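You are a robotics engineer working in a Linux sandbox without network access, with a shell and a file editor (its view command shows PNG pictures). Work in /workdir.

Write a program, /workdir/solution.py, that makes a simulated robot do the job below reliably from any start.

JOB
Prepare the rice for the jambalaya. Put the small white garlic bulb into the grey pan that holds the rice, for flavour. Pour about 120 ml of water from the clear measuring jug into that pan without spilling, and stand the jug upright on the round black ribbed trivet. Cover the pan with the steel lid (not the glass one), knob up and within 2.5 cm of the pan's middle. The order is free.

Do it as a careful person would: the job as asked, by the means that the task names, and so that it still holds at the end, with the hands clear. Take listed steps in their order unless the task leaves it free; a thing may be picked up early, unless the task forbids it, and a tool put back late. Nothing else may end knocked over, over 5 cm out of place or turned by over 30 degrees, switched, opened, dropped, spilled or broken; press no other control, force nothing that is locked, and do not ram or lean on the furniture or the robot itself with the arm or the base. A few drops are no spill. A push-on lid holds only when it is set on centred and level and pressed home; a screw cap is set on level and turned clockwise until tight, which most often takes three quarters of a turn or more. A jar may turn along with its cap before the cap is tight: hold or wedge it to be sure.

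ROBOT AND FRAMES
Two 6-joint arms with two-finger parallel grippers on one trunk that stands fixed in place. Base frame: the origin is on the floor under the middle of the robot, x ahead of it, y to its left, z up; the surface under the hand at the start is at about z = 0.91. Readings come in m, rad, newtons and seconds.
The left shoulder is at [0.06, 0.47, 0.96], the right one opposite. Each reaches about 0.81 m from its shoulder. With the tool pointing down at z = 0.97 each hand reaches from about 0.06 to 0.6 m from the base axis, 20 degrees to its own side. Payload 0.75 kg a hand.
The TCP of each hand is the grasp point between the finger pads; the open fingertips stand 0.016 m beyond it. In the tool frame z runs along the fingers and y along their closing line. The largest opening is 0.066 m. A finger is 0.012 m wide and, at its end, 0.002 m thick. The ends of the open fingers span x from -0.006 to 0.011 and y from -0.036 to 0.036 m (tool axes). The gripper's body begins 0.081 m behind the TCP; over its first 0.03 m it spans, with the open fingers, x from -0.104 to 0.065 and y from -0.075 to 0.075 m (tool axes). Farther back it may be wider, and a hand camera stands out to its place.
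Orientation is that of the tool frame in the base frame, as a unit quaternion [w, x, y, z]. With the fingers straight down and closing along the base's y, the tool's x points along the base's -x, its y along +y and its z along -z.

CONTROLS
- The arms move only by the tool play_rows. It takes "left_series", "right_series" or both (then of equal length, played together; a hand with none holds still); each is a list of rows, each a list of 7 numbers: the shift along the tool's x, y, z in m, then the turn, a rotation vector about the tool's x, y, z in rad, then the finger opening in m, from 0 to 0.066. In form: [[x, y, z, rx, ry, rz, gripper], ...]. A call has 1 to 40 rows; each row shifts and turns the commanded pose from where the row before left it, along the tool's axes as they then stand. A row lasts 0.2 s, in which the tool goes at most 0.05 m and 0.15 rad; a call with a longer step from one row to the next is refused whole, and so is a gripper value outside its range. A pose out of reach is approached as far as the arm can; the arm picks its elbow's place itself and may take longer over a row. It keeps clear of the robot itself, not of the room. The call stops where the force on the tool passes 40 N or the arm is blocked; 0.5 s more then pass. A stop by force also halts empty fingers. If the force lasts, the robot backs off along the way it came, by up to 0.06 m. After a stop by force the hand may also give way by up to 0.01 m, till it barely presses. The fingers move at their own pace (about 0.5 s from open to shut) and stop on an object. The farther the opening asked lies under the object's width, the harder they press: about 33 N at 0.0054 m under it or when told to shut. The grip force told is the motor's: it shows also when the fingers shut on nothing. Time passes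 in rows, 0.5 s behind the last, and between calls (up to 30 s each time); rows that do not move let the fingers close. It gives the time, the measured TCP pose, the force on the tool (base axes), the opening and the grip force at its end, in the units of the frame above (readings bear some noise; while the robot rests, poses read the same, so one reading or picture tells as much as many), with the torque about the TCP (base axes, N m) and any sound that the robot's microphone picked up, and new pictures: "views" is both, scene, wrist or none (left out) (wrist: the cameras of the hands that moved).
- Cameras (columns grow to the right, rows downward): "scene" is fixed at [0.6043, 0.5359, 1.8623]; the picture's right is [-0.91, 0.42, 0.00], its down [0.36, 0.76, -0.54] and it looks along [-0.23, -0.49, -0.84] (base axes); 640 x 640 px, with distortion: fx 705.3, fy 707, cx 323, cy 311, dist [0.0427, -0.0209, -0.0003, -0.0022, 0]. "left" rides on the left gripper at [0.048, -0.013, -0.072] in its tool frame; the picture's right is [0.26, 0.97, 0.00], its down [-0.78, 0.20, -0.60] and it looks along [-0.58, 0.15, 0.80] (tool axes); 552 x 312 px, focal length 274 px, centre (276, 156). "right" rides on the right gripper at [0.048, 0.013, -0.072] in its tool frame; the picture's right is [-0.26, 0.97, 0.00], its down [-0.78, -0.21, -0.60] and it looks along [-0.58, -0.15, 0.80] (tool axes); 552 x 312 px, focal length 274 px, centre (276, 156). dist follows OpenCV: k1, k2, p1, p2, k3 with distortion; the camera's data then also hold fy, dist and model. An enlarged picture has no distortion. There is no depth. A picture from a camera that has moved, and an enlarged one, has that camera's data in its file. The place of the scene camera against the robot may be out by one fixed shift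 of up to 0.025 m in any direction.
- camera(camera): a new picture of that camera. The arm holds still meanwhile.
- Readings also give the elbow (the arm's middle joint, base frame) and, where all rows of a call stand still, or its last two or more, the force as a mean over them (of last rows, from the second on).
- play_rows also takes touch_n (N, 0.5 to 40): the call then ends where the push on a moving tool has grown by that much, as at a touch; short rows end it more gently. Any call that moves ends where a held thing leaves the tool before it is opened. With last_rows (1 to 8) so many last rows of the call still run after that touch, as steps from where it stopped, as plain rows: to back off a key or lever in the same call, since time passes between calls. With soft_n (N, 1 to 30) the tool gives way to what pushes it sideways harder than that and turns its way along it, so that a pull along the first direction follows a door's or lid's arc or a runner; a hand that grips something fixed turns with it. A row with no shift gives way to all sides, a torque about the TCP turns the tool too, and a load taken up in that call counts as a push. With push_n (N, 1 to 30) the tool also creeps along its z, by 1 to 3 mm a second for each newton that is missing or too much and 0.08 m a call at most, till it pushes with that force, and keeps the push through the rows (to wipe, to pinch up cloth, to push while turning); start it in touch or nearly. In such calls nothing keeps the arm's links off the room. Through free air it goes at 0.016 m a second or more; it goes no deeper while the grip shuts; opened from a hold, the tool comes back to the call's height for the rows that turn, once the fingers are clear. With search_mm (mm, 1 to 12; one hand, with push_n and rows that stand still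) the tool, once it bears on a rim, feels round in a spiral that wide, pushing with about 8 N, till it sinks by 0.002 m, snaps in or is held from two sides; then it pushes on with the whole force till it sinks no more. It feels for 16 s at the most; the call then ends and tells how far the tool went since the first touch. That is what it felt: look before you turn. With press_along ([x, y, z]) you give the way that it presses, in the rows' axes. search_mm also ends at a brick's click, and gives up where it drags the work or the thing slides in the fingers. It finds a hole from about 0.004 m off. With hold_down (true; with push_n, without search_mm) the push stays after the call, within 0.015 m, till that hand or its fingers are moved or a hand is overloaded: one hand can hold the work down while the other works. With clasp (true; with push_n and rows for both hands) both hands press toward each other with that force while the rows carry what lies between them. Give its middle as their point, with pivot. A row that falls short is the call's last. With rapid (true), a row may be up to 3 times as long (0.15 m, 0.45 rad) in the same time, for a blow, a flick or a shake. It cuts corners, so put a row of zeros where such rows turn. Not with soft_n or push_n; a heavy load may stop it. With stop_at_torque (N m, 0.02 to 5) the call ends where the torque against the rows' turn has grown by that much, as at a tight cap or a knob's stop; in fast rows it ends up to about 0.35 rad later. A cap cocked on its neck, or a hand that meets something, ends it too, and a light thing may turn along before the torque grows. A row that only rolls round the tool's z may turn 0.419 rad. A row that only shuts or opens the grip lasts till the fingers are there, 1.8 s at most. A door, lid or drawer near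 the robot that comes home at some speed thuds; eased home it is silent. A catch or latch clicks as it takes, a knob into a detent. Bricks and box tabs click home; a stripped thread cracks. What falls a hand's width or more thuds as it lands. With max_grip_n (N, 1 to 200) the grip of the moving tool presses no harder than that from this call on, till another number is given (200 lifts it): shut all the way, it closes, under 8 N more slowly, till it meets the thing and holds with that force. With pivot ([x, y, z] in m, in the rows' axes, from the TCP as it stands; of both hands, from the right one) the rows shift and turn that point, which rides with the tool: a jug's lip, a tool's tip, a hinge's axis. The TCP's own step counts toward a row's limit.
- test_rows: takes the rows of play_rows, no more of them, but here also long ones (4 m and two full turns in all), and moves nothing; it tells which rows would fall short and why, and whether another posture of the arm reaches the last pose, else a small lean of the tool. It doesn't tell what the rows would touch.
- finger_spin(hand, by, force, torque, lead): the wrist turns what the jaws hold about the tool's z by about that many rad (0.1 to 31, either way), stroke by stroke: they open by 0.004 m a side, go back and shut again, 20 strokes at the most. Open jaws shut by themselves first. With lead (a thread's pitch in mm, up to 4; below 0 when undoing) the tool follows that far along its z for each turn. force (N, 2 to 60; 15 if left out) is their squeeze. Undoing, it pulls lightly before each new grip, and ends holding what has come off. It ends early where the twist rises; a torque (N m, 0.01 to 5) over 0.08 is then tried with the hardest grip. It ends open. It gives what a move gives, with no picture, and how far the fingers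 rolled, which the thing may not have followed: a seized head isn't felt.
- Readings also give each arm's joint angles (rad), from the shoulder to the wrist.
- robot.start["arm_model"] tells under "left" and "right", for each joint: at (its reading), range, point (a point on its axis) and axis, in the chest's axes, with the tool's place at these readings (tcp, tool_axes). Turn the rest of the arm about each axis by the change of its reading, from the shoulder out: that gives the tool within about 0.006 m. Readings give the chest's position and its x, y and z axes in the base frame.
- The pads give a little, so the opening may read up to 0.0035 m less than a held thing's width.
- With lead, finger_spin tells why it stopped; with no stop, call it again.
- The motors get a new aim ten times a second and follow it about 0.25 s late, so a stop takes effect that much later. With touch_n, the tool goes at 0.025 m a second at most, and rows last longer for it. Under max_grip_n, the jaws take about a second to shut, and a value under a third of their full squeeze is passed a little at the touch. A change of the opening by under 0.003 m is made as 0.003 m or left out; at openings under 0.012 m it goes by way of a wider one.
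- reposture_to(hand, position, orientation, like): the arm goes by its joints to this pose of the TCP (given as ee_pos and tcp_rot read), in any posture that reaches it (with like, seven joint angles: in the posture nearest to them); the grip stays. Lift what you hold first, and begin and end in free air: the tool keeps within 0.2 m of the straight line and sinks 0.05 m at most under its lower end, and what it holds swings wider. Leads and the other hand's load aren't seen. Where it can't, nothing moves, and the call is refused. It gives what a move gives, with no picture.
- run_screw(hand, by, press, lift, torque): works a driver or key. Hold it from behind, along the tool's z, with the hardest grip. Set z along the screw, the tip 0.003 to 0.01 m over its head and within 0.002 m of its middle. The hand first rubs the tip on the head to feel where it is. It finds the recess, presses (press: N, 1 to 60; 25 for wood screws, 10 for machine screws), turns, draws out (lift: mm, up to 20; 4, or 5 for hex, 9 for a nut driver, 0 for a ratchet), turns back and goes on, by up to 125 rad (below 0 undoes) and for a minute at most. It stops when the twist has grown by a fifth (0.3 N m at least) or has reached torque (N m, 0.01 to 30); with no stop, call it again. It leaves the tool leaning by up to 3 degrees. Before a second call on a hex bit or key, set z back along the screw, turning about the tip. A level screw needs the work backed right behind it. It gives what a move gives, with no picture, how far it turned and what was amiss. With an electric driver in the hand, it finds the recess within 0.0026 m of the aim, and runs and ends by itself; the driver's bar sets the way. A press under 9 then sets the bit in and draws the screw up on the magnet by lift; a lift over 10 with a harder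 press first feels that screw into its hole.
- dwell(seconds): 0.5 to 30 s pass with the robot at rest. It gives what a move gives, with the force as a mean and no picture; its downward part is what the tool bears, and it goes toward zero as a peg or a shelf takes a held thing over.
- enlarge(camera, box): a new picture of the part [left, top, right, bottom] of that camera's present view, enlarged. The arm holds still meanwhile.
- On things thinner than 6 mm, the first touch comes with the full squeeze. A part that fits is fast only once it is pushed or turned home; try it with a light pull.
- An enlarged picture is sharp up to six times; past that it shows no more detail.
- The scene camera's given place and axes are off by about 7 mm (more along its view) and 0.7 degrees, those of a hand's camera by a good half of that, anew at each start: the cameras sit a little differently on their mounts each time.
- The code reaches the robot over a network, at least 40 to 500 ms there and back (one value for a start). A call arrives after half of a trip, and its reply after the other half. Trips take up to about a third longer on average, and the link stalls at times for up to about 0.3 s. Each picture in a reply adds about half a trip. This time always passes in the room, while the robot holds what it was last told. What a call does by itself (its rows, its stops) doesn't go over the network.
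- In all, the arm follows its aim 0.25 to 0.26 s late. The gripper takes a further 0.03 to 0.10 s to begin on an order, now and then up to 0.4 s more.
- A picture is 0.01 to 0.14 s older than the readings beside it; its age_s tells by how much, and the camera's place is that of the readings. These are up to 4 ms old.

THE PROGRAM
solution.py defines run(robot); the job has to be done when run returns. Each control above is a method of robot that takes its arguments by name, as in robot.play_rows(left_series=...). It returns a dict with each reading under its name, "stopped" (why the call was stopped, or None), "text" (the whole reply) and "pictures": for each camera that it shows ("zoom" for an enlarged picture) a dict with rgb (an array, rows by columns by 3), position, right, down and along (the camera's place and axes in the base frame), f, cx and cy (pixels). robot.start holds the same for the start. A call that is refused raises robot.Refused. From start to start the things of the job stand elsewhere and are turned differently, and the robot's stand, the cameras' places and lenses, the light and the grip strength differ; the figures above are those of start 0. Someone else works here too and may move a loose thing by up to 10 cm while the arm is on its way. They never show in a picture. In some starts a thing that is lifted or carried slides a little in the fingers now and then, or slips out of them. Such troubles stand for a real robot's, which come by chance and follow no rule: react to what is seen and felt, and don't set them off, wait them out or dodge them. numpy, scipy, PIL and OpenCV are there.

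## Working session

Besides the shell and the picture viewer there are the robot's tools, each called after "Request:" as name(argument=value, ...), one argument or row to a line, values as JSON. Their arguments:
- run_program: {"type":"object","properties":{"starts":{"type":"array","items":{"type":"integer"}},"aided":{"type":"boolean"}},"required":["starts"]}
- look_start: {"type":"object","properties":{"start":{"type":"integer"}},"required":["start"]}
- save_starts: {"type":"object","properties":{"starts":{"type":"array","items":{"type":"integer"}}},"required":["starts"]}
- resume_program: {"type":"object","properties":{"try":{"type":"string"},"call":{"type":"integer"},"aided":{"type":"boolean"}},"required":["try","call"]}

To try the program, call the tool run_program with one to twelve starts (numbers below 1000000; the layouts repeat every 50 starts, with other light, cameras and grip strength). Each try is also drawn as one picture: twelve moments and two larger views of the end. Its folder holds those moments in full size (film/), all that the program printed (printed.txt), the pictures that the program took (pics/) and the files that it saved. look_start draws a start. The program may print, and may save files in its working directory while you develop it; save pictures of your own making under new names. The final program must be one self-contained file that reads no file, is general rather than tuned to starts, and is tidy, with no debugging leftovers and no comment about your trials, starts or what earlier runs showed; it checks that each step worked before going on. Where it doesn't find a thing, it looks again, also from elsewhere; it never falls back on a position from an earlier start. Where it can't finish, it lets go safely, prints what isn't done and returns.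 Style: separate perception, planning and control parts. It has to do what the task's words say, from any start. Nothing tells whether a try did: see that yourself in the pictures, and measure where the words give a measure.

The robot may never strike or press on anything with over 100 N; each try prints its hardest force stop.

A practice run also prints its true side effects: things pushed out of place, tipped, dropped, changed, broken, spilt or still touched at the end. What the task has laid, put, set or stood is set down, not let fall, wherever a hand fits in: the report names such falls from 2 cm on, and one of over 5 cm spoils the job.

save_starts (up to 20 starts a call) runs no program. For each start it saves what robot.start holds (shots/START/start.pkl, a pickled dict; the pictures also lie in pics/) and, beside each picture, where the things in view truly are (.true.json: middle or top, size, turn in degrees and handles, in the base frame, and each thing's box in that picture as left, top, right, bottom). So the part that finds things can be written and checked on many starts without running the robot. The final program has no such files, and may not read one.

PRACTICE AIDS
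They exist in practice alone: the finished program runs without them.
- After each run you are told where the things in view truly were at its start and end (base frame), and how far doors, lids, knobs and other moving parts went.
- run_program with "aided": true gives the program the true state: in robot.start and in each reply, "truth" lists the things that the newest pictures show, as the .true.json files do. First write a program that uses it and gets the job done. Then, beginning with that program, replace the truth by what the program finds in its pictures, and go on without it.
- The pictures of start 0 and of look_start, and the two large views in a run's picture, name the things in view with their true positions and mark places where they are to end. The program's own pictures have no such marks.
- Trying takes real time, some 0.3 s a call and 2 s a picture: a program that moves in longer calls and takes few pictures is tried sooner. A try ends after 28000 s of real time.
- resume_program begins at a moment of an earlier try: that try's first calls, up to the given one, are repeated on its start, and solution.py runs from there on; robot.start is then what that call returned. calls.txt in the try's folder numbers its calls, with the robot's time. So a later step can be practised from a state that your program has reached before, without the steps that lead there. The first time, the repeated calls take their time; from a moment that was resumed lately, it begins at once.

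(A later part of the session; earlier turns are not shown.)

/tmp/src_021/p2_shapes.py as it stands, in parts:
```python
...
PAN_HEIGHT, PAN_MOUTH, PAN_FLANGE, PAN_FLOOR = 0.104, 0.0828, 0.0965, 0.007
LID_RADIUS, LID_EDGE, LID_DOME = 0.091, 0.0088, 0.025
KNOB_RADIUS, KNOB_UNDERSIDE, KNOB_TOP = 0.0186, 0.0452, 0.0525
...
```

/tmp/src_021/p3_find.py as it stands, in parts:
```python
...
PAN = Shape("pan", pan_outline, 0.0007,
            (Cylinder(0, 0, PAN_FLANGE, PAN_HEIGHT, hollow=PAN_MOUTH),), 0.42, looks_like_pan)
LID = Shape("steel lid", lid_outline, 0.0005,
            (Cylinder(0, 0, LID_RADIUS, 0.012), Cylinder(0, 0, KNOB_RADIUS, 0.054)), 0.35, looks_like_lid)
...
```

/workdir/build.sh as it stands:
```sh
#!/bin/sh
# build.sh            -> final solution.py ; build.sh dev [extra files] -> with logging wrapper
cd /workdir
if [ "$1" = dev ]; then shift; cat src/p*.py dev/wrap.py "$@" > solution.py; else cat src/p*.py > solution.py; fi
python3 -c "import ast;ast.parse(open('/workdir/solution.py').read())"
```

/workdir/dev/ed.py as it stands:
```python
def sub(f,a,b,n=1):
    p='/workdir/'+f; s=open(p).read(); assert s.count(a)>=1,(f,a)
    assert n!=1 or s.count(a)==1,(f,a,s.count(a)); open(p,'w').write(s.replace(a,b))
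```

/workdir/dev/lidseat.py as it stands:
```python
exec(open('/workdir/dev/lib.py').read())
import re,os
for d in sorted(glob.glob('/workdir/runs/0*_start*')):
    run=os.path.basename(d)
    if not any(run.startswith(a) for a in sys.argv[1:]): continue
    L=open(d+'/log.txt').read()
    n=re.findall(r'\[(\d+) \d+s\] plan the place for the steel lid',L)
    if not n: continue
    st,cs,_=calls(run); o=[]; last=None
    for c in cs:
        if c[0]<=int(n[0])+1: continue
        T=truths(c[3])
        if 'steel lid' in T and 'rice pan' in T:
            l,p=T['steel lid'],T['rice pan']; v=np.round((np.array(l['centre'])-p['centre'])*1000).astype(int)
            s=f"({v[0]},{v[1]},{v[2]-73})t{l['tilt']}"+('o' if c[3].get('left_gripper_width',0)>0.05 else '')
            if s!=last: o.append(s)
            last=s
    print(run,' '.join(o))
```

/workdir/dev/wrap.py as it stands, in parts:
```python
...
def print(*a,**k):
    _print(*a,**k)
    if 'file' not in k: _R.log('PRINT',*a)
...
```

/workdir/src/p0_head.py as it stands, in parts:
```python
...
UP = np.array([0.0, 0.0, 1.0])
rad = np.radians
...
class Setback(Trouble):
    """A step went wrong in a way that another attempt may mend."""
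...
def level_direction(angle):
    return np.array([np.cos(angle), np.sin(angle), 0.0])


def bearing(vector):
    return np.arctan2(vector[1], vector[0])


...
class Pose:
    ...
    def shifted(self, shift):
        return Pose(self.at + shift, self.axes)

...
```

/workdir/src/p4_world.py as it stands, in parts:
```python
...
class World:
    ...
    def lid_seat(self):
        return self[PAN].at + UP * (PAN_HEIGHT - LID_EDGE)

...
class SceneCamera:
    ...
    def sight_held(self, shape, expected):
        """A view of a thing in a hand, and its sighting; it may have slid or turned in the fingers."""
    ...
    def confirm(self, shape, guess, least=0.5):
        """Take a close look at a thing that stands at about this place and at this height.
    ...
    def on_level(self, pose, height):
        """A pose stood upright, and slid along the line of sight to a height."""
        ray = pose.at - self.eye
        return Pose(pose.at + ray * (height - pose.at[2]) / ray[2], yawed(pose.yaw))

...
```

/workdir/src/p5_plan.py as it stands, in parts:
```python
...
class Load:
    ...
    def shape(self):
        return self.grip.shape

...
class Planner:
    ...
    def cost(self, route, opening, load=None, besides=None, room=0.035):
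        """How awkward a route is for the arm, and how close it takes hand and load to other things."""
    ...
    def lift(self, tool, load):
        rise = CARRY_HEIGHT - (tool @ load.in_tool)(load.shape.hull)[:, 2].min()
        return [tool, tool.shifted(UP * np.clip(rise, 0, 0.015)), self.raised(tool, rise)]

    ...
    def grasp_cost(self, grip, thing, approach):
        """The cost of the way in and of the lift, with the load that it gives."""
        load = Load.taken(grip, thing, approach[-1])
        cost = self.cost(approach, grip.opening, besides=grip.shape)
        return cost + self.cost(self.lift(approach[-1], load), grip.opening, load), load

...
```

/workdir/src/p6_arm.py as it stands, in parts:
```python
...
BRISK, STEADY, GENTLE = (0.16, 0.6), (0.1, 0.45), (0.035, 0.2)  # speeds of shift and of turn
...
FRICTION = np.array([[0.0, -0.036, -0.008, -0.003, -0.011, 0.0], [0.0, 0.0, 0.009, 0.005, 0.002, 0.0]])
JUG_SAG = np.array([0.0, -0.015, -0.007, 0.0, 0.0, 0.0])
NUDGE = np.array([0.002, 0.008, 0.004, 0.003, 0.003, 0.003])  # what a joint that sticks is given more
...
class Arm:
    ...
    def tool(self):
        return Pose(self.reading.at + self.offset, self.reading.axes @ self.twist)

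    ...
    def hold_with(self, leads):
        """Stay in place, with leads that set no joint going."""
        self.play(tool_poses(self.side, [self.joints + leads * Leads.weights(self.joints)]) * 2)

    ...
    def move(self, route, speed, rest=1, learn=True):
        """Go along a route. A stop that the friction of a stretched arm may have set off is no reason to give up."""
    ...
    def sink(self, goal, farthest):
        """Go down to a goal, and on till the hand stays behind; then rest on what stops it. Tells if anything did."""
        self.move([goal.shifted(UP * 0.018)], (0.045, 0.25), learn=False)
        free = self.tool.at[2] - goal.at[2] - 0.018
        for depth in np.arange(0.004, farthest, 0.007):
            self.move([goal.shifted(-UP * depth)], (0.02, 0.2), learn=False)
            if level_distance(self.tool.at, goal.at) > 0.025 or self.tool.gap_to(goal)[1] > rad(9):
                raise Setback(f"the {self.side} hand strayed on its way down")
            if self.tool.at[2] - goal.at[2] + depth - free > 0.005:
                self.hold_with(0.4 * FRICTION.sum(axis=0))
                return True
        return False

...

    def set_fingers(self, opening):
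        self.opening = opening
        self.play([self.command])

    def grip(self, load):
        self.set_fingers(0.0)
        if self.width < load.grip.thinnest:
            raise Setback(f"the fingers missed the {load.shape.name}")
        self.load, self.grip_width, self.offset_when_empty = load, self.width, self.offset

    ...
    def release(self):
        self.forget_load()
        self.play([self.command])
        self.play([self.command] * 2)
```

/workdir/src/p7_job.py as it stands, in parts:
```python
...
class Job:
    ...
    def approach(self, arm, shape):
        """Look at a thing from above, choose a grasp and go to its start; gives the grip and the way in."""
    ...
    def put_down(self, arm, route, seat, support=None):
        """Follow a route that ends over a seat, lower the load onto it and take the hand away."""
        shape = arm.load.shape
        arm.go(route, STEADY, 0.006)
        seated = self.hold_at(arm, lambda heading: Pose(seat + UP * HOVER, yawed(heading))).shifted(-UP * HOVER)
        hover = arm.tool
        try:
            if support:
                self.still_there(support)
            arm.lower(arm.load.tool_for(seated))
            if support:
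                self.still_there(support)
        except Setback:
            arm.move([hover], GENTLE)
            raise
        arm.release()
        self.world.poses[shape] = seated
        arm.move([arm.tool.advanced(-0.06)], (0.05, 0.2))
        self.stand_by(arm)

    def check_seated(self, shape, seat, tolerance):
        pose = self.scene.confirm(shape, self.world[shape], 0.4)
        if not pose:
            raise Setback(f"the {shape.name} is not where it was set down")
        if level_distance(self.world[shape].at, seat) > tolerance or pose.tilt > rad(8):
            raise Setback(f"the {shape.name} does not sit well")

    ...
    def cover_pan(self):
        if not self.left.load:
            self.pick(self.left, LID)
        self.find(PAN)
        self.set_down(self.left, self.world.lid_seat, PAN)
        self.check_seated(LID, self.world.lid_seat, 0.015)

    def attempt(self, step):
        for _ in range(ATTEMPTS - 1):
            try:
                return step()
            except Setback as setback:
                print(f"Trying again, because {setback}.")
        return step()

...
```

```bash
cd /workdir; python3 - <<'EOF'
import sys; sys.path.insert(0,'dev')
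from ed import sub
sub('src/p2_shapes.py','LID_RADIUS, LID_EDGE, LID_DOME = 0.091, 0.0088, 0.025','LID_RADIUS, LID_SKIRT, LID_EDGE, LID_DOME = 0.091, 0.006, 0.0088, 0.025')
sub('src/p4_world.py','(PAN_HEIGHT - LID_EDGE)','(PAN_HEIGHT - LID_SKIRT)')
sub('src/p5_plan.py','''        return cost + self.cost(self.lift(approach[-1], load), grip.opening, load), load''','''        return cost + self.cost(self.lift(approach[-1], load)[1:], grip.opening, load), load''')
sub('src/p6_arm.py','''                self.hold_with(0.4 * FRICTION.sum(axis=0))
                return True''','''                self.hold_with(AT_EASE)
                return True''')
sub('src/p6_arm.py','''JUG_SAG = ''','''AT_EASE = 0.4 * FRICTION.sum(axis=0)  # leads with which the arm neither lifts nor presses
JUG_SAG = ''')
sub('src/p6_arm.py','''    def set_fingers(self''','''    def slide(self, shift):
        """Shift the load a little on what bears it, and follow it if it sinks."""
        self.move([self.tool.shifted(shift - UP * 0.005)], (0.02, 0.2), rest=2, learn=False)
        self.hold_with(AT_EASE)

    def set_fingers(self''')
sub('src/p7_job.py','''            arm.move([hover], GENTLE)
            raise
        arm.release()
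''','''            arm.move([hover], GENTLE)
            raise
        if support is PAN:
            self.ease_lid_in(arm)
        arm.release()
''')
sub('src/p7_job.py','''    def check_seated(self, shape, seat, tolerance):
        pose = self.scene.confirm(shape, self.world[shape], 0.4)
        if not pose:
            raise Setback(f"the {shape.name} is not where it was set down")
''','''    def ease_lid_in(self, arm):
        """A lid whose skirt has caught on the rim is cocked, and drops in when it is slid toward its low side."""
        for _ in range(3):
            _, sighting = self.scene.sight_held(LID, arm.held)
            if not sighting or sighting.pose.tilt < rad(1.2):
                return
            arm.slide(0.004 * level_direction(bearing(sighting.pose.axes[:, 2])))

    def check_seated(self, shape, seat, tolerance):
        pose = self.scene.confirm(shape, self.world[shape], 0.4)
        if not pose:
            raise Setback(f"the {shape.name} is not where it was set down")
        self.world.poses[shape] = self.scene.on_level(pose, seat[2] + shape.radius * np.sin(pose.tilt))
''')
sub('src/p7_job.py','self.check_seated(LID, self.world.lid_seat, 0.015)','self.check_seated(LID, self.world.lid_seat, 0.019)')
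EOF
cat > dev/lid.py <<'EOF'
def _MAIN(robot):
    job=Job(robot); job.attempt(job.survey); job.attempt(job.cover_pan); print('lid done')
EOF
./build.sh dev dev/lid.py
```

```text
(no output)
```

Request:
run_program(
  starts=[145,138,137,131,134,127,112,126],
  aided=true,
)

```text
start 145: the program ran to its end; ended at 88 s after 55 calls; force stops 0; side effects: none; picture: runs/024_start145/film.png
truly, at the start (base frame, m): garlic bulb middle [0.353, 0.262, 0.936], turned -121.0 degrees; rice pan middle [0.464, 0.031, 0.962], turned 9.0 degrees; measuring jug middle [0.338, -0.196, 0.982], turned -84.0 degrees; trivet top [0.59, -0.19, 0.928], turned 90.0 degrees; steel lid middle [0.66, 0.3, 0.937], turned -102.0 degrees; rice pan rim top [0.464, 0.031, 1.014], turned 9.0 degrees; lid middle [0.41, -0.55, 1.004], turned 90.0 degrees; lid middle [0.44, -0.48, 1.004], turned 90.0 degrees; paprika jar middle [0.41, -0.55, 0.96], turned 90.0 degrees; oregano jar middle [0.44, -0.48, 0.96], turned 90.0 degrees; pepper mill middle [0.38, -0.7, 1.0], turned 90.0 degrees; hot sauce bottle middle [0.4, -0.8, 1.001], turned 90.0 degrees; glass lid middle [0.665, -0.57, 0.949], turned 115.0 degrees
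truly, at the end (base frame, m): garlic bulb middle [0.353, 0.262, 0.936], turned -121.0 degrees; rice pan middle [0.464, 0.03, 0.962], turned 9.0 degrees; measuring jug middle [0.338, -0.196, 0.982], turned -84.0 degrees; trivet top [0.59, -0.19, 0.928], turned 90.0 degrees; steel lid middle [0.465, 0.029, 1.035], turned -137.0 degrees; rice pan rim top [0.464, 0.03, 1.014], turned 9.0 degrees; lid middle [0.41, -0.55, 1.004], turned 90.0 degrees; pepper mill middle [0.38, -0.7, 1.0], turned 90.0 degrees; lid middle [0.44, -0.48, 1.004], turned 90.0 degrees; lid middle [0.4, -0.8, 1.087], turned 90.0 degrees; paprika jar middle [0.41, -0.55, 0.96], turned 90.0 degrees; salt shaker middle [0.43, -0.62, 0.954], turned 90.0 degrees; oregano jar middle [0.44, -0.48, 0.96], turned 90.0 degrees; hot sauce bottle middle [0.4, -0.8, 1.001], turned 90.0 degrees
truly, parts that move: kitchen timer's dial turns from 0 (shut) to 355 (open) degrees: 0 at the start, 0 to 0 on the way, 0 at the end
lid done

start 138: the program ran to its end; ended at 101 s after 51 calls; force stops 0; side effects: none; picture: runs/024_start138/film.png
truly, at the start (base frame, m): garlic bulb middle [0.312, 0.24, 0.936], turned -18.0 degrees; rice pan middle [0.373, 0.023, 0.962], turned -5.0 degrees; measuring jug middle [0.368, -0.218, 0.982], turned -101.0 degrees; trivet top [0.579, -0.23, 0.928], turned -178.0 degrees; steel lid middle [0.643, 0.239, 0.937], turned -138.0 degrees; rice pan rim top [0.373, 0.023, 1.014], turned -5.0 degrees; lid middle [0.44, -0.53, 1.004], turned 90.0 degrees; lid middle [0.41, -0.6, 1.004], turned 90.0 degrees; oregano jar middle [0.44, -0.53, 0.96], turned 90.0 degrees; paprika jar middle [0.41, -0.6, 0.96], turned 90.0 degrees; salt shaker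 middle [0.43, -0.67, 0.954], turned 90.0 degrees; pepper mill middle [0.38, -0.75, 1.0], turned 90.0 degrees; hot sauce bottle middle [0.4, -0.85, 1.001], turned 90.0 degrees; trivet middle [0.579, -0.23, 0.919], turned -178.0 degrees
truly, at the end (base frame, m): garlic bulb middle [0.312, 0.24, 0.936], turned -18.0 degrees; rice pan middle [0.374, 0.019, 0.962], turned -4.0 degrees; measuring jug middle [0.368, -0.218, 0.982], turned -101.0 degrees; trivet top [0.579, -0.23, 0.928], turned -178.0 degrees; steel lid middle [0.375, 0.021, 1.035], turned 175.0 degrees; rice pan rim top [0.374, 0.019, 1.014], turned -4.0 degrees; lid middle [0.41, -0.6, 1.004], turned 90.0 degrees; lid middle [0.44, -0.53, 1.004], turned 90.0 degrees; paprika jar middle [0.41, -0.6, 0.96], turned 90.0 degrees; pepper mill middle [0.38, -0.75, 1.0], turned 90.0 degrees; oregano jar middle [0.44, -0.53, 0.96], turned 90.0 degrees; salt shaker middle [0.43, -0.67, 0.954], turned 90.0 degrees; lid middle [0.4, -0.85, 1.087], turned 90.0 degrees; hot sauce bottle middle [0.4, -0.85, 1.001], turned 90.0 degrees
truly, parts that move: kitchen timer's dial turns from 0 (shut) to 355 (open) degrees: 0 at the start, 0 to 0 on the way, 0 at the end
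lid done

start 137: the program ran to its end; ended at 88 s after 53 calls; force stops 0; side effects: none; picture: runs/024_start137/film.png
truly, at the start (base frame, m): garlic bulb middle [0.393, 0.311, 0.936], turned -60.0 degrees; rice pan middle [0.393, 0.049, 0.962], turned 93.0 degrees; measuring jug middle [0.368, -0.207, 0.982], turned 122.0 degrees; trivet top [0.59, -0.19, 0.928], turned 90.0 degrees; steel lid middle [0.592, 0.393, 0.937], turned -121.0 degrees; rice pan rim top [0.393, 0.049, 1.014], turned 93.0 degrees; lid middle [0.41, -0.55, 1.004], turned 90.0 degrees; lid middle [0.44, -0.48, 1.004], turned 90.0 degrees; paprika jar middle [0.41, -0.55, 0.96], turned 90.0 degrees; oregano jar middle [0.44, -0.48, 0.96], turned 90.0 degrees; salt shaker middle [0.43, -0.62, 0.954], turned 90.0 degrees; pepper mill middle [0.38, -0.7, 1.0], turned 90.0 degrees; lid middle [0.4, -0.8, 1.087], turned 90.0 degrees; hot sauce bottle middle [0.4, -0.8, 1.001], turned 90.0 degrees; glass lid middle [0.665, -0.57, 0.949], turned 115.0 degrees
truly, at the end (base frame, m): garlic bulb middle [0.393, 0.311, 0.936], turned -60.0 degrees; rice pan middle [0.391, 0.052, 0.962], turned 93.0 degrees; measuring jug middle [0.368, -0.207, 0.982], turned 122.0 degrees; trivet top [0.59, -0.19, 0.928], turned 90.0 degrees; steel lid middle [0.388, 0.05, 1.039], turned -168.0 degrees; rice pan rim top [0.391, 0.052, 1.014], turned 93.0 degrees; lid middle [0.41, -0.55, 1.004], turned 90.0 degrees; pepper mill middle [0.38, -0.7, 1.0], turned 90.0 degrees; lid middle [0.44, -0.48, 1.004], turned 90.0 degrees; paprika jar middle [0.41, -0.55, 0.96], turned 90.0 degrees; lid middle [0.4, -0.8, 1.087], turned 90.0 degrees; salt shaker middle [0.43, -0.62,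 0.954], turned 90.0 degrees; oregano jar middle [0.44, -0.48, 0.96], turned 90.0 degrees; hot sauce bottle middle [0.4, -0.8, 1.001], turned 90.0 degrees
truly, parts that move: kitchen timer's dial turns from 0 (shut) to 355 (open) degrees: 0 at the start, 0 to 0 on the way, 0 at the end
lid done

start 131: the program ran to its end; ended at 156 s after 62 calls; force stops 0; side effects: none; picture: runs/024_start131/film.png
truly, at the start (base frame, m): garlic bulb middle [0.398, 0.251, 0.936], turned 41.0 degrees; rice pan middle [0.49, -0.055, 0.962], turned -83.0 degrees; measuring jug middle [0.403, -0.297, 0.982], turned -82.0 degrees; trivet top [0.58, -0.291, 0.928], turned -2.0 degrees; steel lid middle [0.695, 0.233, 0.937], turned 46.0 degrees; rice pan rim top [0.49, -0.055, 1.014], turned -83.0 degrees; lid middle [0.44, -0.58, 1.004], turned 90.0 degrees; lid middle [0.41, -0.65, 1.004], turned 90.0 degrees; oregano jar middle [0.44, -0.58, 0.96], turned 90.0 degrees; paprika jar middle [0.41, -0.65, 0.96], turned 90.0 degrees; salt shaker middle [0.43, -0.72, 0.954], turned 90.0 degrees; pepper mill middle [0.38, -0.8, 1.0], turned 90.0 degrees; trivet middle [0.58, -0.291, 0.919], turned -2.0 degrees; onion middle [0.4, 0.84, 0.949], turned 90.0 degrees
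truly, at the end (base frame, m): garlic bulb middle [0.398, 0.251, 0.936], turned 41.0 degrees; rice pan middle [0.486, -0.05, 0.962], turned -82.0 degrees; measuring jug middle [0.403, -0.297, 0.982], turned -82.0 degrees; trivet top [0.58, -0.291, 0.928], turned -2.0 degrees; steel lid middle [0.486, -0.049, 1.035], turned -1.0 degrees; rice pan rim top [0.486, -0.05, 1.014], turned -82.0 degrees; lid middle [0.41, -0.65, 1.004], turned 90.0 degrees; lid middle [0.44, -0.58, 1.004], turned 90.0 degrees; paprika jar middle [0.41, -0.65, 0.96], turned 90.0 degrees; oregano jar middle [0.44, -0.58, 0.96], turned 90.0 degrees; pepper mill middle [0.38, -0.8, 1.0], turned 90.0 degrees; salt shaker middle [0.43, -0.72, 0.954], turned 90.0 degrees; hot sauce bottle middle [0.4, -0.9, 1.001], turned 90.0 degrees
truly, parts that move: kitchen timer's dial turns from 0 (shut) to 355 (open) degrees: 0 at the start, 0 to 0 on the way, 0 at the end
lid done

start 134: the program ran to its end; ended at 124 s after 63 calls; force stops 0; side effects: none; picture: runs/024_start134/film.png
truly, at the start (base frame, m): garlic bulb middle [0.468, 0.205, 0.936], turned -67.0 degrees; rice pan middle [0.542, 0.002, 0.962], turned 164.0 degrees; measuring jug middle [0.359, -0.277, 0.982], turned -90.0 degrees; trivet top [0.557, -0.317, 0.928], turned 98.0 degrees; steel lid middle [0.669, 0.279, 0.937], turned -156.0 degrees; rice pan rim top [0.542, 0.002, 1.014], turned 164.0 degrees; lid middle [0.44, -0.53, 1.004], turned 90.0 degrees; lid middle [0.41, -0.6, 1.004], turned 90.0 degrees; oregano jar middle [0.44, -0.53, 0.96], turned 90.0 degrees; paprika jar middle [0.41, -0.6, 0.96], turned 90.0 degrees; salt shaker middle [0.43, -0.67, 0.954], turned 90.0 degrees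; pepper mill middle [0.38, -0.75, 1.0], turned 90.0 degrees; trivet middle [0.557, -0.317, 0.919], turned 98.0 degrees; lid middle [0.4, -0.85, 1.087], turned 90.0 degrees; hot sauce bottle middle [0.4, -0.85, 1.001], turned 90.0 degrees
truly, at the end (base frame, m): garlic bulb middle [0.468, 0.205, 0.936], turned -67.0 degrees; rice pan middle [0.541, 0.005, 0.962], turned 164.0 degrees; measuring jug middle [0.359, -0.277, 0.982], turned -90.0 degrees; trivet top [0.557, -0.317, 0.928], turned 98.0 degrees; steel lid middle [0.541, 0.007, 1.035], turned 155.0 degrees; rice pan rim top [0.541, 0.005, 1.014], turned 164.0 degrees; lid middle [0.41, -0.6, 1.004], turned 90.0 degrees; lid middle [0.44, -0.53, 1.004], turned 90.0 degrees; paprika jar middle [0.41, -0.6, 0.96], turned 90.0 degrees; pepper mill middle [0.38, -0.75, 1.0], turned 90.0 degrees; oregano jar middle [0.44, -0.53, 0.96], turned 90.0 degrees; salt shaker middle [0.43, -0.67, 0.954], turned 90.0 degrees; lid middle [0.4, -0.85, 1.087], turned 90.0 degrees; hot sauce bottle middle [0.4, -0.85, 1.001], turned 90.0 degrees
truly, parts that move: kitchen timer's dial turns from 0 (shut) to 355 (open) degrees: 0 at the start, 0 to 0 on the way, 0 at the end
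lid done

start 127: the program ran to its end; ended at 116 s after 57 calls; force stops 0; side effects: none; picture: runs/024_start127/film.png
truly, at the start (base frame, m): garlic bulb middle [0.473, 0.257, 0.936], turned 131.0 degrees; rice pan middle [0.599, 0.013, 0.962], turned -170.0 degrees; measuring jug middle [0.496, -0.243, 0.982], turned 71.0 degrees; trivet top [0.69, -0.24, 0.928], turned 90.0 degrees; steel lid middle [0.66, 0.27, 0.937], turned 76.0 degrees; rice pan rim top [0.599, 0.013, 1.014], turned -170.0 degrees; lid middle [0.51, -0.6, 1.004], turned 90.0 degrees; lid middle [0.54, -0.53, 1.004], turned 90.0 degrees; paprika jar middle [0.51, -0.6, 0.96], turned 90.0 degrees; oregano jar middle [0.54, -0.53, 0.96], turned 90.0 degrees; salt shaker middle [0.53, -0.67, 0.954], turned 90.0 degrees; pepper mill middle [0.48, -0.75, 1.0], turned 90.0 degrees; lid middle [0.5, -0.85, 1.087], turned 90.0 degrees
truly, at the end (base frame, m): garlic bulb middle [0.473, 0.257, 0.936], turned 131.0 degrees; rice pan middle [0.601, 0.013, 0.962], turned -171.0 degrees; measuring jug middle [0.496, -0.243, 0.982], turned 71.0 degrees; trivet top [0.69, -0.24, 0.928], turned 90.0 degrees; steel lid middle [0.601, 0.012, 1.035], turned 76.0 degrees; rice pan rim top [0.601, 0.013, 1.014], turned -171.0 degrees; lid middle [0.51, -0.6, 1.004], turned 90.0 degrees; lid middle [0.54, -0.53, 1.004], turned 90.0 degrees; pepper mill middle [0.48, -0.75, 1.0], turned 90.0 degrees; paprika jar middle [0.51, -0.6, 0.96], turned 90.0 degrees; oregano jar middle [0.54, -0.53, 0.96], turned 90.0 degrees; salt shaker middle [0.53, -0.67, 0.954], turned 90.0 degrees; hot sauce bottle middle [0.5, -0.85, 1.001], turned 90.0 degrees
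truly, parts that move: kitchen timer's dial turns from 0 (shut) to 355 (open) degrees: 0 at the start, 0 to 0 on the way, 0 at the end
lid done

start 112: the program ran to its end; ended at 165 s after 65 calls; force stops 0; side effects: none; picture: runs/024_start112/film.png
truly, at the start (base frame, m): garlic bulb middle [0.399, 0.069, 0.936], turned -155.0 degrees; rice pan middle [0.554, -0.031, 0.962], turned -1.0 degrees; measuring jug middle [0.412, -0.249, 0.982], turned -129.0 degrees; trivet top [0.631, -0.267, 0.928], turned 87.0 degrees; steel lid middle [0.715, 0.279, 0.937], turned -33.0 degrees; rice pan rim top [0.554, -0.031, 1.014], turned -1.0 degrees; lid middle [0.49, -0.58, 1.004], turned 90.0 degrees; lid middle [0.46, -0.65, 1.004], turned 90.0 degrees; oregano jar middle [0.49, -0.58, 0.96], turned 90.0 degrees; pepper mill middle [0.43, -0.8, 1.0], turned 90.0 degrees
truly, at the end (base frame, m): garlic bulb middle [0.399, 0.069, 0.936], turned -155.0 degrees; rice pan middle [0.554, -0.032, 0.962], turned -1.0 degrees; measuring jug middle [0.412, -0.249, 0.982], turned -129.0 degrees; trivet top [0.631, -0.267, 0.928], turned 87.0 degrees; steel lid middle [0.554, -0.032, 1.035], turned -26.0 degrees; rice pan rim top [0.554, -0.032, 1.014], turned -1.0 degrees; lid middle [0.46, -0.65, 1.004], turned 90.0 degrees; lid middle [0.49, -0.58, 1.004], turned 90.0 degrees; paprika jar middle [0.46, -0.65, 0.96], turned 90.0 degrees; oregano jar middle [0.49, -0.58, 0.96], turned 90.0 degrees; pepper mill middle [0.43, -0.8, 1.0], turned 90.0 degrees; salt shaker middle [0.48, -0.72, 0.954], turned 90.0 degrees; lid middle [0.45, -0.9, 1.087], turned 90.0 degrees; onion middle [0.45, 0.84, 0.949], turned 90.0 degrees
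truly, parts that move: kitchen timer's dial turns from 0 (shut) to 355 (open) degrees: 0 at the start, 0 to 0 on the way, 0 at the end
lid done

start 126: the program ran to its end; ended at 122 s after 55 calls; force stops 0; side effects: none; picture: runs/024_start126/film.png
truly, at the start (base frame, m): garlic bulb middle [0.365, 0.214, 0.936], turned 26.0 degrees; rice pan middle [0.437, -0.101, 0.962], turned -13.0 degrees; measuring jug middle [0.37, -0.36, 0.982], turned -137.0 degrees; trivet top [0.59, -0.34, 0.928], turned 90.0 degrees; steel lid middle [0.704, 0.093, 0.937], turned 180.0 degrees; rice pan rim top [0.437, -0.101, 1.014], turned -13.0 degrees; lid middle [0.44, -0.63, 1.004], turned 90.0 degrees; oregano jar middle [0.44, -0.63, 0.96], turned 90.0 degrees; paprika jar middle [0.41, -0.7, 0.96], turned 90.0 degrees; salt shaker middle [0.43, -0.77, 0.954], turned 90.0 degrees; trivet middle [0.59, -0.34, 0.919], turned 90.0 degrees; onion middle [0.4, 0.79, 0.949], turned 90.0 degrees; pepper mill middle [0.38, -0.85, 1.0], turned 90.0 degrees
truly, at the end (base frame, m): garlic bulb middle [0.365, 0.214, 0.936], turned 26.0 degrees; rice pan middle [0.437, -0.101, 0.962], turned -13.0 degrees; measuring jug middle [0.37, -0.36, 0.982], turned -137.0 degrees; trivet top [0.59, -0.34, 0.928], turned 90.0 degrees; steel lid middle [0.437, -0.1, 1.035], turned 147.0 degrees; rice pan rim top [0.437, -0.101, 1.014], turned -13.0 degrees; lid middle [0.44, -0.63, 1.004], turned 90.0 degrees; lid middle [0.41, -0.7, 1.004], turned 90.0 degrees; oregano jar middle [0.44, -0.63, 0.96], turned 90.0 degrees; paprika jar middle [0.41, -0.7, 0.96], turned 90.0 degrees; salt shaker middle [0.43, -0.77, 0.954], turned 90.0 degrees; pepper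 mill middle [0.38, -0.85, 1.0], turned 90.0 degrees; onion middle [0.4, 0.79, 0.949], turned 90.0 degrees
truly, parts that move: kitchen timer's dial turns from 0 (shut) to 355 (open) degrees: 0 at the start, 0 to 0 on the way, 0 at the end
lid done
```

```bash
cd /workdir; python3 dev/lidseat.py 024; for s in 137 131 138 134; do echo == $s; sed -n '/sink/,$p' runs/024_start$s/log.txt | cut -c1-150; done
```

```text
024_start112 (1,28,61)t5 (-10,-5,42)t5 (-9,-3,46)t6 (-9,-3,47)t6 (-7,1,44)t2 (-1,0,41)t1 (2,2,32)t1 (3,3,41)t0 (-1,0,16)t0 (-3,-1,4)t2 (0,-1,3)t2 (-1,0,3)t2 (-1,0,0)t0 (0,0,0)t0 (0,0,0)t0o (0,0,0)t0
024_start126 (0,2,35)t2 (-1,2,37)t1 (-3,1,16)t0 (-3,2,5)t2 (-3,2,4)t2 (0,1,3)t2 (0,1,2)t1 (0,1,0)t0o (0,1,0)t0
024_start127 (-2,-2,35)t1 (0,-2,46)t1 (3,0,45)t1 (-2,1,40)t0 (0,3,17)t0 (0,3,4)t2 (0,2,4)t2 (1,-1,1)t1 (1,0,3)t1 (0,-1,0)t0o (0,-1,0)t0
024_start131 (15,26,44)t1 (-3,-3,37)t2 (-2,-3,46)t0 (1,-6,32)t1 (1,-6,43)t0 (3,-5,35)t0 (2,-6,6)t1 (2,-3,4)t2 (-1,1,0)t0 (0,1,0)t0 (0,1,0)t0o (0,1,0)t0
024_start134 (6,-7,37)t1 (3,-10,43)t1 (-1,-6,33)t1 (3,-3,32)t1 (1,-6,40)t0 (3,-5,37)t1 (2,-5,19)t0 (2,-5,4)t3 (2,-5,5)t3 (0,-1,5)t3 (1,0,4)t3 (-1,3,5)t3 (-1,2,5)t3 (-1,3,6)t3 (-1,3,5)t3 (0,2,0)t0o (0,2,0)t0
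024_start137 (-2,6,39)t4 (-2,-3,36)t1 (-4,-4,7)t1 (-5,-3,5)t2 (-4,-3,5)t2 (-4,-3,4)t2 (-4,-2,4)t2 (-3,-2,4)t2 (-3,-2,4)t2o (-3,-2,4)t2
024_start138 (-5,0,37)t1 (0,-4,34)t1 (0,-3,15)t0 (1,-3,4)t2 (2,-3,4)t2 (0,0,1)t0 (1,2,0)t0 (1,2,0)t0o (1,2,0)t0
024_start145 (2,-2,37)t0 (-3,4,32)t0 (0,7,38)t1 (0,5,15)t0 (0,3,4)t2 (1,-1,4)t2 (0,-3,2)t2 (0,-3,4)t2 (0,-4,1)t2 (0,-3,1)t2 (1,-1,0)t0o (1,-1,0)t0
== 137
[38 64s] sink left [0, -1, -8] truth [0.389, 0.046, 1.04]
[39 64s] drift pan sup 0.92/0.86/0.33 shift [1, 0, 0] turn [-0.2 -0.4  0. ] tilt 0.5 true [6, -17, 0] t0
[40 64s] sight_held steel lid sup 0.91/0.85/0.62 shift [-2, -1, -1] turn [-0.6  1.9 -0. ] tilt 1.9 true [7, -15, 7] t2
[43 69s] sight_held steel lid sup 0.89/0.83/0.60 shift [-2, -1, 0] turn [-0.4  2.9  0. ] tilt 2.4 true [7, -16, 8] t2
[46 73s] sight_held steel lid sup 0.89/0.83/0.60 shift [-3, -1, 0] turn [0.1 3.5 0. ] tilt 2.3 true [6, -15, 7] t2
[50 79s] release width 0.066 tool [0.4037 0.0247 1.0561]
[53 88s] confirm steel lid sup 0.87/0.72/1.00 shift [-2, 5, 9] turn [-1.8  1.8 -0. ] tilt 2.6 true [8, -14, 10] t2
[53 88s] PRINT lid done
== 131
[47 125s] sink left [-2, 0, -9] truth [0.494, -0.06, 1.039]
[48 125s] drift pan sup 0.78/0.73/0.25 shift [2, -3, 0] turn [-0.1  0.   0. ] tilt 0.1 true [-1, -20, 0] t0
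[49 125s] sight_held steel lid sup 0.93/0.90/0.46 shift [1, -3, -3] turn [-1.  -0.7 -0. ] tilt 2.8 true [-1, -18, 6] t2
[52 135s] sight_held steel lid sup 0.69/0.61/0.46 shift [1, -3, -4] turn [-0.8 -1.  -0. ] tilt 3.3 true [1, -19, 0] t0
[55 139s] sight_held steel lid sup 0.66/0.61/0.47 shift [1, -3, -4] turn [-1.2  0.5 -0. ] tilt 3.2 true [0, -19, 0] t0
[59 146s] release width 0.0659 tool [ 0.4936 -0.0716  1.0515]
[62 155s] confirm steel lid sup 0.83/0.76/1.00 shift [-5, 8, 1] turn [-0.2 -0.2  0. ] tilt 0.3 true [-1, -17, 1] t0
[62 155s] PRINT lid done
== 138
[41 82s] sink left [-2, 2, -8] truth [0.376, 0.017, 1.039]
[42 82s] drift pan sup 0.95/0.90/0.07 REJECTED shift [1, -3, 2] turn [-0.1  0.  -0. ] tilt 0.1 true [-22, 26, 2] t0
[43 82s] sight_held steel lid sup 0.88/0.82/0.35 shift [0, -2, -3] turn [-1.3 -0.3  0. ] tilt 3.3 true [-23, 25, 7] t2
[46 87s] sight_held steel lid sup 0.88/0.86/0.32 shift [-1, 0, 0] turn [1.7 0.1 0. ] tilt 0.6 true [-22, 28, 4] t0
[48 91s] release width 0.0659 tool [0.3596 0.0412 1.0526]
[51 100s] confirm steel lid sup 0.88/0.81/1.00 shift [2, 1, 5] turn [-0.3 -0.2 -0. ] tilt 0.4 true [-22, 29, 5] t0
[51 100s] PRINT lid done
== 134
[48 100s] sink left [-1, 1, -9] truth [0.546, -0.004, 1.04]
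[49 100s] drift pan sup 0.78/0.75/0.27 shift [2, -1, 0] turn [-0.1 -0.2 -0. ] tilt 0.2 true [-4, -21, 0] t0
[50 100s] sight_held steel lid sup 0.93/0.88/0.53 shift [2, -3, -3] turn [-0.9 -0.7  0. ] tilt 3.1 true [-4, -19, 7] t3
[53 105s] sight_held steel lid sup 0.93/0.88/0.53 shift [2, -2, -3] turn [-0.6 -0.3 -0. ] tilt 3.0 true [-4, -19, 6] t3
[56 109s] sight_held steel lid sup 0.87/0.82/0.53 shift [2, -2, -4] turn [-0.5 -0.2  0. ] tilt 3.1 true [-4, -19, 6] t3
[60 115s] release width 0.066 tool [ 0.5348 -0.0087  1.0539]
[63 124s] confirm steel lid sup 0.52/0.44/1.00 shift [-2, 10, 6] turn [-1.4 -1.2 -0. ] tilt 1.8 true [-5, -16, 6] t0
[63 124s] PRINT lid done
```

```bash
cd /workdir; python3 - <<'EOF'
import sys; sys.path.insert(0,'dev')
from ed import sub
sub('src/p7_job.py','self.ease_lid_in(arm)','self.ease_lid_in(arm, seated)')
sub('src/p7_job.py','def ease_lid_in(self, arm):','def ease_lid_in(self, arm, seated):')
sub('src/p7_job.py','self.scene.sight_held(LID, arm.held)','self.scene.sight_held(LID, seated)')
sub('src/p6_arm.py','shift - UP * 0.005','shift - UP * 0.004')
EOF
cat > dev/relid.py <<'EOF'
def _MAIN(robot):
    job=Job(robot); job.attempt(job.survey)
    sd=job.set_down; n=[0]
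    def off(arm,seat,support=None):
        n[0]+=1
        if n[0]==1: seat=seat+0.027*level_direction(100*job.world[PAN].at[0])+UP*0.006; support=None
        sd(arm,seat,support)
    job.set_down=off
    job.attempt(job.cover_pan); print('lid done')
EOF
./build.sh dev dev/relid.py
```

```text
(no output)
```

Request:
run_program(
  starts=[145,137,131,134],
  aided=true,
)

```text
start 145: the program ran to its end; ended at 142 s after 82 calls; force stops 0; side effects: none; picture: runs/025_start145/film.png
truly, at the start (base frame, m): garlic bulb middle [0.353, 0.262, 0.936], turned -121.0 degrees; rice pan middle [0.464, 0.031, 0.962], turned 9.0 degrees; measuring jug middle [0.338, -0.196, 0.982], turned -84.0 degrees; trivet top [0.59, -0.19, 0.928], turned 90.0 degrees; steel lid middle [0.66, 0.3, 0.937], turned -102.0 degrees; rice pan rim top [0.464, 0.031, 1.014], turned 9.0 degrees; lid middle [0.41, -0.55, 1.004], turned 90.0 degrees; lid middle [0.44, -0.48, 1.004], turned 90.0 degrees; paprika jar middle [0.41, -0.55, 0.96], turned 90.0 degrees; oregano jar middle [0.44, -0.48, 0.96], turned 90.0 degrees; pepper mill middle [0.38, -0.7, 1.0], turned 90.0 degrees; hot sauce bottle middle [0.4, -0.8, 1.001], turned 90.0 degrees; glass lid middle [0.665, -0.57, 0.949], turned 115.0 degrees
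truly, at the end (base frame, m): garlic bulb middle [0.353, 0.262, 0.936], turned -121.0 degrees; rice pan middle [0.465, 0.031, 0.962], turned 9.0 degrees; measuring jug middle [0.338, -0.196, 0.982], turned -84.0 degrees; trivet top [0.59, -0.19, 0.928], turned 90.0 degrees; steel lid middle [0.467, 0.028, 1.035], turned -136.0 degrees; rice pan rim top [0.465, 0.031, 1.014], turned 9.0 degrees; lid middle [0.41, -0.55, 1.004], turned 90.0 degrees; pepper mill middle [0.38, -0.7, 1.0], turned 90.0 degrees; lid middle [0.44, -0.48, 1.004], turned 90.0 degrees; lid middle [0.4, -0.8, 1.087], turned 90.0 degrees; paprika jar middle [0.41, -0.55, 0.96], turned 90.0 degrees; salt shaker middle [0.43, -0.62, 0.954], turned 90.0 degrees; oregano jar middle [0.44, -0.48, 0.96], turned 90.0 degrees; hot sauce bottle middle [0.4, -0.8, 1.001], turned 90.0 degrees
truly, parts that move: kitchen timer's dial turns from 0 (shut) to 355 (open) degrees: 0 at the start, 0 to 0 on the way, 0 at the end
Trying again, because the steel lid does not sit well.
lid done

start 137: the program ran to its end; ended at 139 s after 80 calls; force stops 0; side effects: none; picture: runs/025_start137/film.png
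truly, at the start (base frame, m): garlic bulb middle [0.393, 0.311, 0.936], turned -60.0 degrees; rice pan middle [0.393, 0.049, 0.962], turned 93.0 degrees; measuring jug middle [0.368, -0.207, 0.982], turned 122.0 degrees; trivet top [0.59, -0.19, 0.928], turned 90.0 degrees; steel lid middle [0.592, 0.393, 0.937], turned -121.0 degrees; rice pan rim top [0.393, 0.049, 1.014], turned 93.0 degrees; lid middle [0.41, -0.55, 1.004], turned 90.0 degrees; lid middle [0.44, -0.48, 1.004], turned 90.0 degrees; paprika jar middle [0.41, -0.55, 0.96], turned 90.0 degrees; oregano jar middle [0.44, -0.48, 0.96], turned 90.0 degrees; salt shaker middle [0.43, -0.62, 0.954], turned 90.0 degrees; pepper mill middle [0.38, -0.7, 1.0], turned 90.0 degrees; lid middle [0.4, -0.8, 1.087], turned 90.0 degrees; hot sauce bottle middle [0.4, -0.8, 1.001], turned 90.0 degrees; glass lid middle [0.665, -0.57, 0.949], turned 115.0 degrees
truly, at the end (base frame, m): garlic bulb middle [0.393, 0.311, 0.936], turned -60.0 degrees; rice pan middle [0.396, 0.052, 0.962], turned 93.0 degrees; measuring jug middle [0.368, -0.207, 0.982], turned 122.0 degrees; trivet top [0.59, -0.19, 0.928], turned 90.0 degrees; steel lid middle [0.396, 0.053, 1.035], turned -169.0 degrees; rice pan rim top [0.396, 0.052, 1.014], turned 93.0 degrees; lid middle [0.41, -0.55, 1.004], turned 90.0 degrees; pepper mill middle [0.38, -0.7, 1.0], turned 90.0 degrees; lid middle [0.44, -0.48, 1.004], turned 90.0 degrees; paprika jar middle [0.41, -0.55, 0.96], turned 90.0 degrees; lid middle [0.4, -0.8, 1.087], turned 90.0 degrees; salt shaker middle [0.43, -0.62, 0.954], turned 90.0 degrees; oregano jar middle [0.44, -0.48, 0.96], turned 90.0 degrees; hot sauce bottle middle [0.4, -0.8, 1.001], turned 90.0 degrees
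truly, parts that move: kitchen timer's dial turns from 0 (shut) to 355 (open) degrees: 0 at the start, 0 to 0 on the way, 0 at the end
Trying again, because the steel lid does not sit well.
lid done

start 131: the program ran to its end; ended at 301 s after 76 calls; force stops 0; side effects: none; picture: runs/025_start131/film.png
truly, at the start (base frame, m): garlic bulb middle [0.398, 0.251, 0.936], turned 41.0 degrees; rice pan middle [0.49, -0.055, 0.962], turned -83.0 degrees; measuring jug middle [0.403, -0.297, 0.982], turned -82.0 degrees; trivet top [0.58, -0.291, 0.928], turned -2.0 degrees; steel lid middle [0.695, 0.233, 0.937], turned 46.0 degrees; rice pan rim top [0.49, -0.055, 1.014], turned -83.0 degrees; lid middle [0.44, -0.58, 1.004], turned 90.0 degrees; lid middle [0.41, -0.65, 1.004], turned 90.0 degrees; oregano jar middle [0.44, -0.58, 0.96], turned 90.0 degrees; paprika jar middle [0.41, -0.65, 0.96], turned 90.0 degrees; salt shaker middle [0.43, -0.72, 0.954], turned 90.0 degrees; pepper mill middle [0.38, -0.8, 1.0], turned 90.0 degrees; trivet middle [0.58, -0.291, 0.919], turned -2.0 degrees; onion middle [0.4, 0.84, 0.949], turned 90.0 degrees
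truly, at the end (base frame, m): garlic bulb middle [0.398, 0.251, 0.936], turned 41.0 degrees; rice pan middle [0.491, -0.063, 0.962], turned -81.0 degrees; measuring jug middle [0.403, -0.297, 0.982], turned -82.0 degrees; trivet top [0.58, -0.291, 0.928], turned -2.0 degrees; steel lid middle [0.478, -0.041, 1.041], turned -1.0 degrees; lid middle [0.41, -0.65, 1.004], turned 90.0 degrees; lid middle [0.44, -0.58, 1.004], turned 90.0 degrees; paprika jar middle [0.41, -0.65, 0.96], turned 90.0 degrees; oregano jar middle [0.44, -0.58, 0.96], turned 90.0 degrees; pepper mill middle [0.38, -0.8, 1.0], turned 90.0 degrees; salt shaker middle [0.43, -0.72, 0.954], turned 90.0 degrees; hot sauce bottle middle [0.4, -0.9, 1.001], turned 90.0 degrees
truly, parts that move: kitchen timer's dial turns from 0 (shut) to 355 (open) degrees: 0 at the start, 0 to 0 on the way, 0 at the end
lid done

start 134: the program ran to its end; ended at 191 s after 91 calls; force stops 0; side effects: none; picture: runs/025_start134/film.png
truly, at the start (base frame, m): garlic bulb middle [0.468, 0.205, 0.936], turned -67.0 degrees; rice pan middle [0.542, 0.002, 0.962], turned 164.0 degrees; measuring jug middle [0.359, -0.277, 0.982], turned -90.0 degrees; trivet top [0.557, -0.317, 0.928], turned 98.0 degrees; steel lid middle [0.669, 0.279, 0.937], turned -156.0 degrees; rice pan rim top [0.542, 0.002, 1.014], turned 164.0 degrees; lid middle [0.44, -0.53, 1.004], turned 90.0 degrees; lid middle [0.41, -0.6, 1.004], turned 90.0 degrees; oregano jar middle [0.44, -0.53, 0.96], turned 90.0 degrees; paprika jar middle [0.41, -0.6, 0.96], turned 90.0 degrees; salt shaker middle [0.43, -0.67, 0.954], turned 90.0 degrees; pepper mill middle [0.38, -0.75, 1.0], turned 90.0 degrees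; trivet middle [0.557, -0.317, 0.919], turned 98.0 degrees; lid middle [0.4, -0.85, 1.087], turned 90.0 degrees; hot sauce bottle middle [0.4, -0.85, 1.001], turned 90.0 degrees
truly, at the end (base frame, m): garlic bulb middle [0.468, 0.205, 0.936], turned -67.0 degrees; rice pan middle [0.541, 0.003, 0.962], turned 165.0 degrees; measuring jug middle [0.359, -0.277, 0.982], turned -90.0 degrees; trivet top [0.557, -0.317, 0.928], turned 98.0 degrees; steel lid middle [0.54, 0.005, 1.035], turned 153.0 degrees; rice pan rim top [0.541, 0.003, 1.014], turned 165.0 degrees; lid middle [0.41, -0.6, 1.004], turned 90.0 degrees; lid middle [0.44, -0.53, 1.004], turned 90.0 degrees; paprika jar middle [0.41, -0.6, 0.96], turned 90.0 degrees; pepper mill middle [0.38, -0.75, 1.0], turned 90.0 degrees; oregano jar middle [0.44, -0.53, 0.96], turned 90.0 degrees; salt shaker middle [0.43, -0.67, 0.954], turned 90.0 degrees; lid middle [0.4, -0.85, 1.087], turned 90.0 degrees; hot sauce bottle middle [0.4, -0.85, 1.001], turned 90.0 degrees
truly, parts that move: kitchen timer's dial turns from 0 (shut) to 355 (open) degrees: 0 at the start, 0 to 0 on the way, 0 at the end
Trying again, because the steel lid does not sit well.
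lid done
```

```bash
cd /workdir; python3 dev/lidseat.py 025; sed -n '/grip steel/,$p' runs/025_start131/log.txt | cut -c1-150
```

```text
025_start131 (89,109,53)t0 (29,8,41)t3 (4,-31,43)t4 (5,-34,27)t2 (4,-30,37)t1 (4,-26,21)t2 (3,-24,28)t2 (2,-22,42)t1 (-2,-16,41)t3 (-10,-2,67)t13 (-8,-3,60)t9 (-8,1,34)t14 (-7,-3,59)t8 (-9,2,87)t7 (-6,-1,33)t16 (-7,5,55)t15 (-8,5,55)t15 (-15,16,93)t13 (-17,17,92)t14 (-22,25,119)t10 (-22,29,133)t11 (-16,25,96)t11 (-13,26,94)t8 (-10,26,93)t5 (-10,27,95)t6 (-10,29,93)t7 (-10,28,94)t7 (-7,19,94)t3 (-7,19,95)t3 (-6,20,97)t3 (-5,20,94)t4 (-4,18,65)t4 (-6,21,61)t2 (-8,25,55)t3 (-13,23,6)t0o (-13,22,6)t2o (-13,22,6)t2
025_start134 (-23,-21,41)t1 (-20,-17,50)t2 (-19,-17,50)t2 (-24,-14,45)t0 (-22,-15,24)t1 (-22,-16,6)t0 (-21,-17,6)t0 (-20,-16,7)t0 (-20,-16,6)t0o (-20,-16,6)t0 (-20,-16,6)t0o (-20,-16,6)t0 (-20,-16,6)t0o (-20,-16,6)t0 (-20,-16,6)t0o (-20,-16,6)t0 (-20,-16,6)t0o (-20,-16,6)t0 (-22,-18,6)t0 (-23,-17,20)t1 (-23,-17,21)t1 (-5,-3,49)t1 (-5,-3,48)t1 (2,-5,34)t0 (2,-4,41)t0 (-1,-5,32)t1 (2,-5,44)t0 (2,-5,45)t0 (2,-4,20)t0 (2,-4,4)t2 (3,-4,6)t2 (3,-4,7)t3 (-1,-1,5)t3 (0,0,6)t3 (-2,2,7)t3 (-1,3,8)t3 (-2,2,7)t3 (-2,3,6)t4 (-1,2,0)t0o (-1,2,0)t0
025_start137 (-18,33,41)t2 (-15,20,41)t1 (-19,20,17)t1 (-19,19,6)t3 (-19,19,6)t1o (-19,19,6)t1 (-19,19,6)t1o (-19,19,6)t1 (-19,19,6)t1o (-19,19,6)t1 (-19,19,6)t1o (-19,19,6)t1 (-19,19,6)t1o (-19,19,6)t1 (-19,19,7)t1 (-20,19,27)t1 (-20,18,27)t1 (5,1,43)t1 (-2,-6,34)t1 (-4,-6,12)t0 (-4,-7,5)t3 (-4,-6,5)t3 (-3,-6,5)t3 (-2,-3,4)t3 (0,-2,4)t2 (1,2,3)t2 (1,2,3)t1 (0,3,1)t0 (0,2,1)t0 (0,1,0)t0o (0,1,0)t0
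025_start145 (-23,11,44)t0 (-26,18,37)t0 (-26,18,41)t1 (-22,19,22)t0 (-24,17,6)t0 (-23,18,6)t0 (-23,18,6)t1o (-23,18,6)t1 (-23,18,6)t1o (-23,18,6)t1 (-23,18,6)t1o (-23,18,6)t1 (-23,18,6)t1o (-23,18,6)t1 (-23,18,6)t1o (-23,18,6)t1 (-21,18,6)t1 (-21,17,23)t2 (4,-3,39)t2 (4,-3,38)t2 (-3,5,42)t1 (0,6,35)t1 (-1,6,14)t0 (0,4,4)t2 (2,0,4)t2 (1,-2,2)t1 (0,-2,1)t1 (2,-3,1)t1 (2,-3,0)t0o (2,-3,0)t0
[32 71s] grip steel lid rim=False width 0.0333 truth [0.696, 0.231, 0.937]
[34 74s] confirm pan sup 0.92/0.69/1.00 shift [0, 0, 0] turn [0. 0. 0.] tilt 0.0 true [-1, -18, 0] t0
[34 74s] plan the place for the steel lid 3.93 [ 0.4997 -0.1062  1.1005] heading -49 lean 55
[38 109s] settle left left [-2, -1, 4] 1.0deg q2 [-45, 0] offset [4, -12, -2] twist [ 0.6  2.5 -0.4]
[39 109s] sight_held steel lid sup 0.91/0.87/0.47 shift [-5, -3, 4] turn [-4.8 -0.6  0. ] tilt 4.2 true [-1, -17, 10] t4
[43 137s] play_rows ['left hand out of reach, approached as far as the arm can: row 1 (row 1: the arm is stretched; short by 0.009 m and 0.017 rad)']
[52 201s] settle left left [9, -18, -6] 2.9deg q2 [-45, 30] offset [-1, -13, 3] twist [ 0.6  2.5 -0.4]
[53 201s] sight_held steel lid sup 0.52/0.39/0.51 shift [2, -1, 5] turn [ 1.2  1.  -0. ] tilt 4.4 true [6, -21, 33] t15
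[53 201s] sight_held steel lid sup 0.92/0.74/0.35 shift [4, -27, -40] turn [ 8.7  3.9 -0.2] tilt 12.3 true [6, -43, -12] t15
[54 209s] play_rows ['left hand out of reach, approached as far as the arm can: row 29 (row 29: the arm is stretched; short by 0.011 m and 0.017 rad)'
[63 268s] settle left left [3, -4, -3] 0.4deg q2 [-21, 30] offset [7, -48, -8] twist [ 0.6  2.5 -0.4]
[64 268s] sight_held steel lid sup 0.83/0.73/0.38 shift [-5, 9, -2] turn [2.3 2.2 0. ] tilt 3.4 true [8, -50, -31] t7
[68 281s] settle left left [1, -3, -3] 0.5deg q2 [-21, 30] offset [3, -42, -10] twist [ 0.6  2.5 -0.4]
[71 288s] sink left [5, -7, -4] truth [0.481, -0.039, 1.09]
[73 291s] release width 0.0654 tool [ 0.4943 -0.0688  1.1097]
[76 300s] confirm steel lid sup 0.85/0.81/0.91 shift [-19, 43, 1] turn [1.1 0.6 0. ] tilt 1.2 true [-1, -15, 4] t2
[76 300s] PRINT lid done
```

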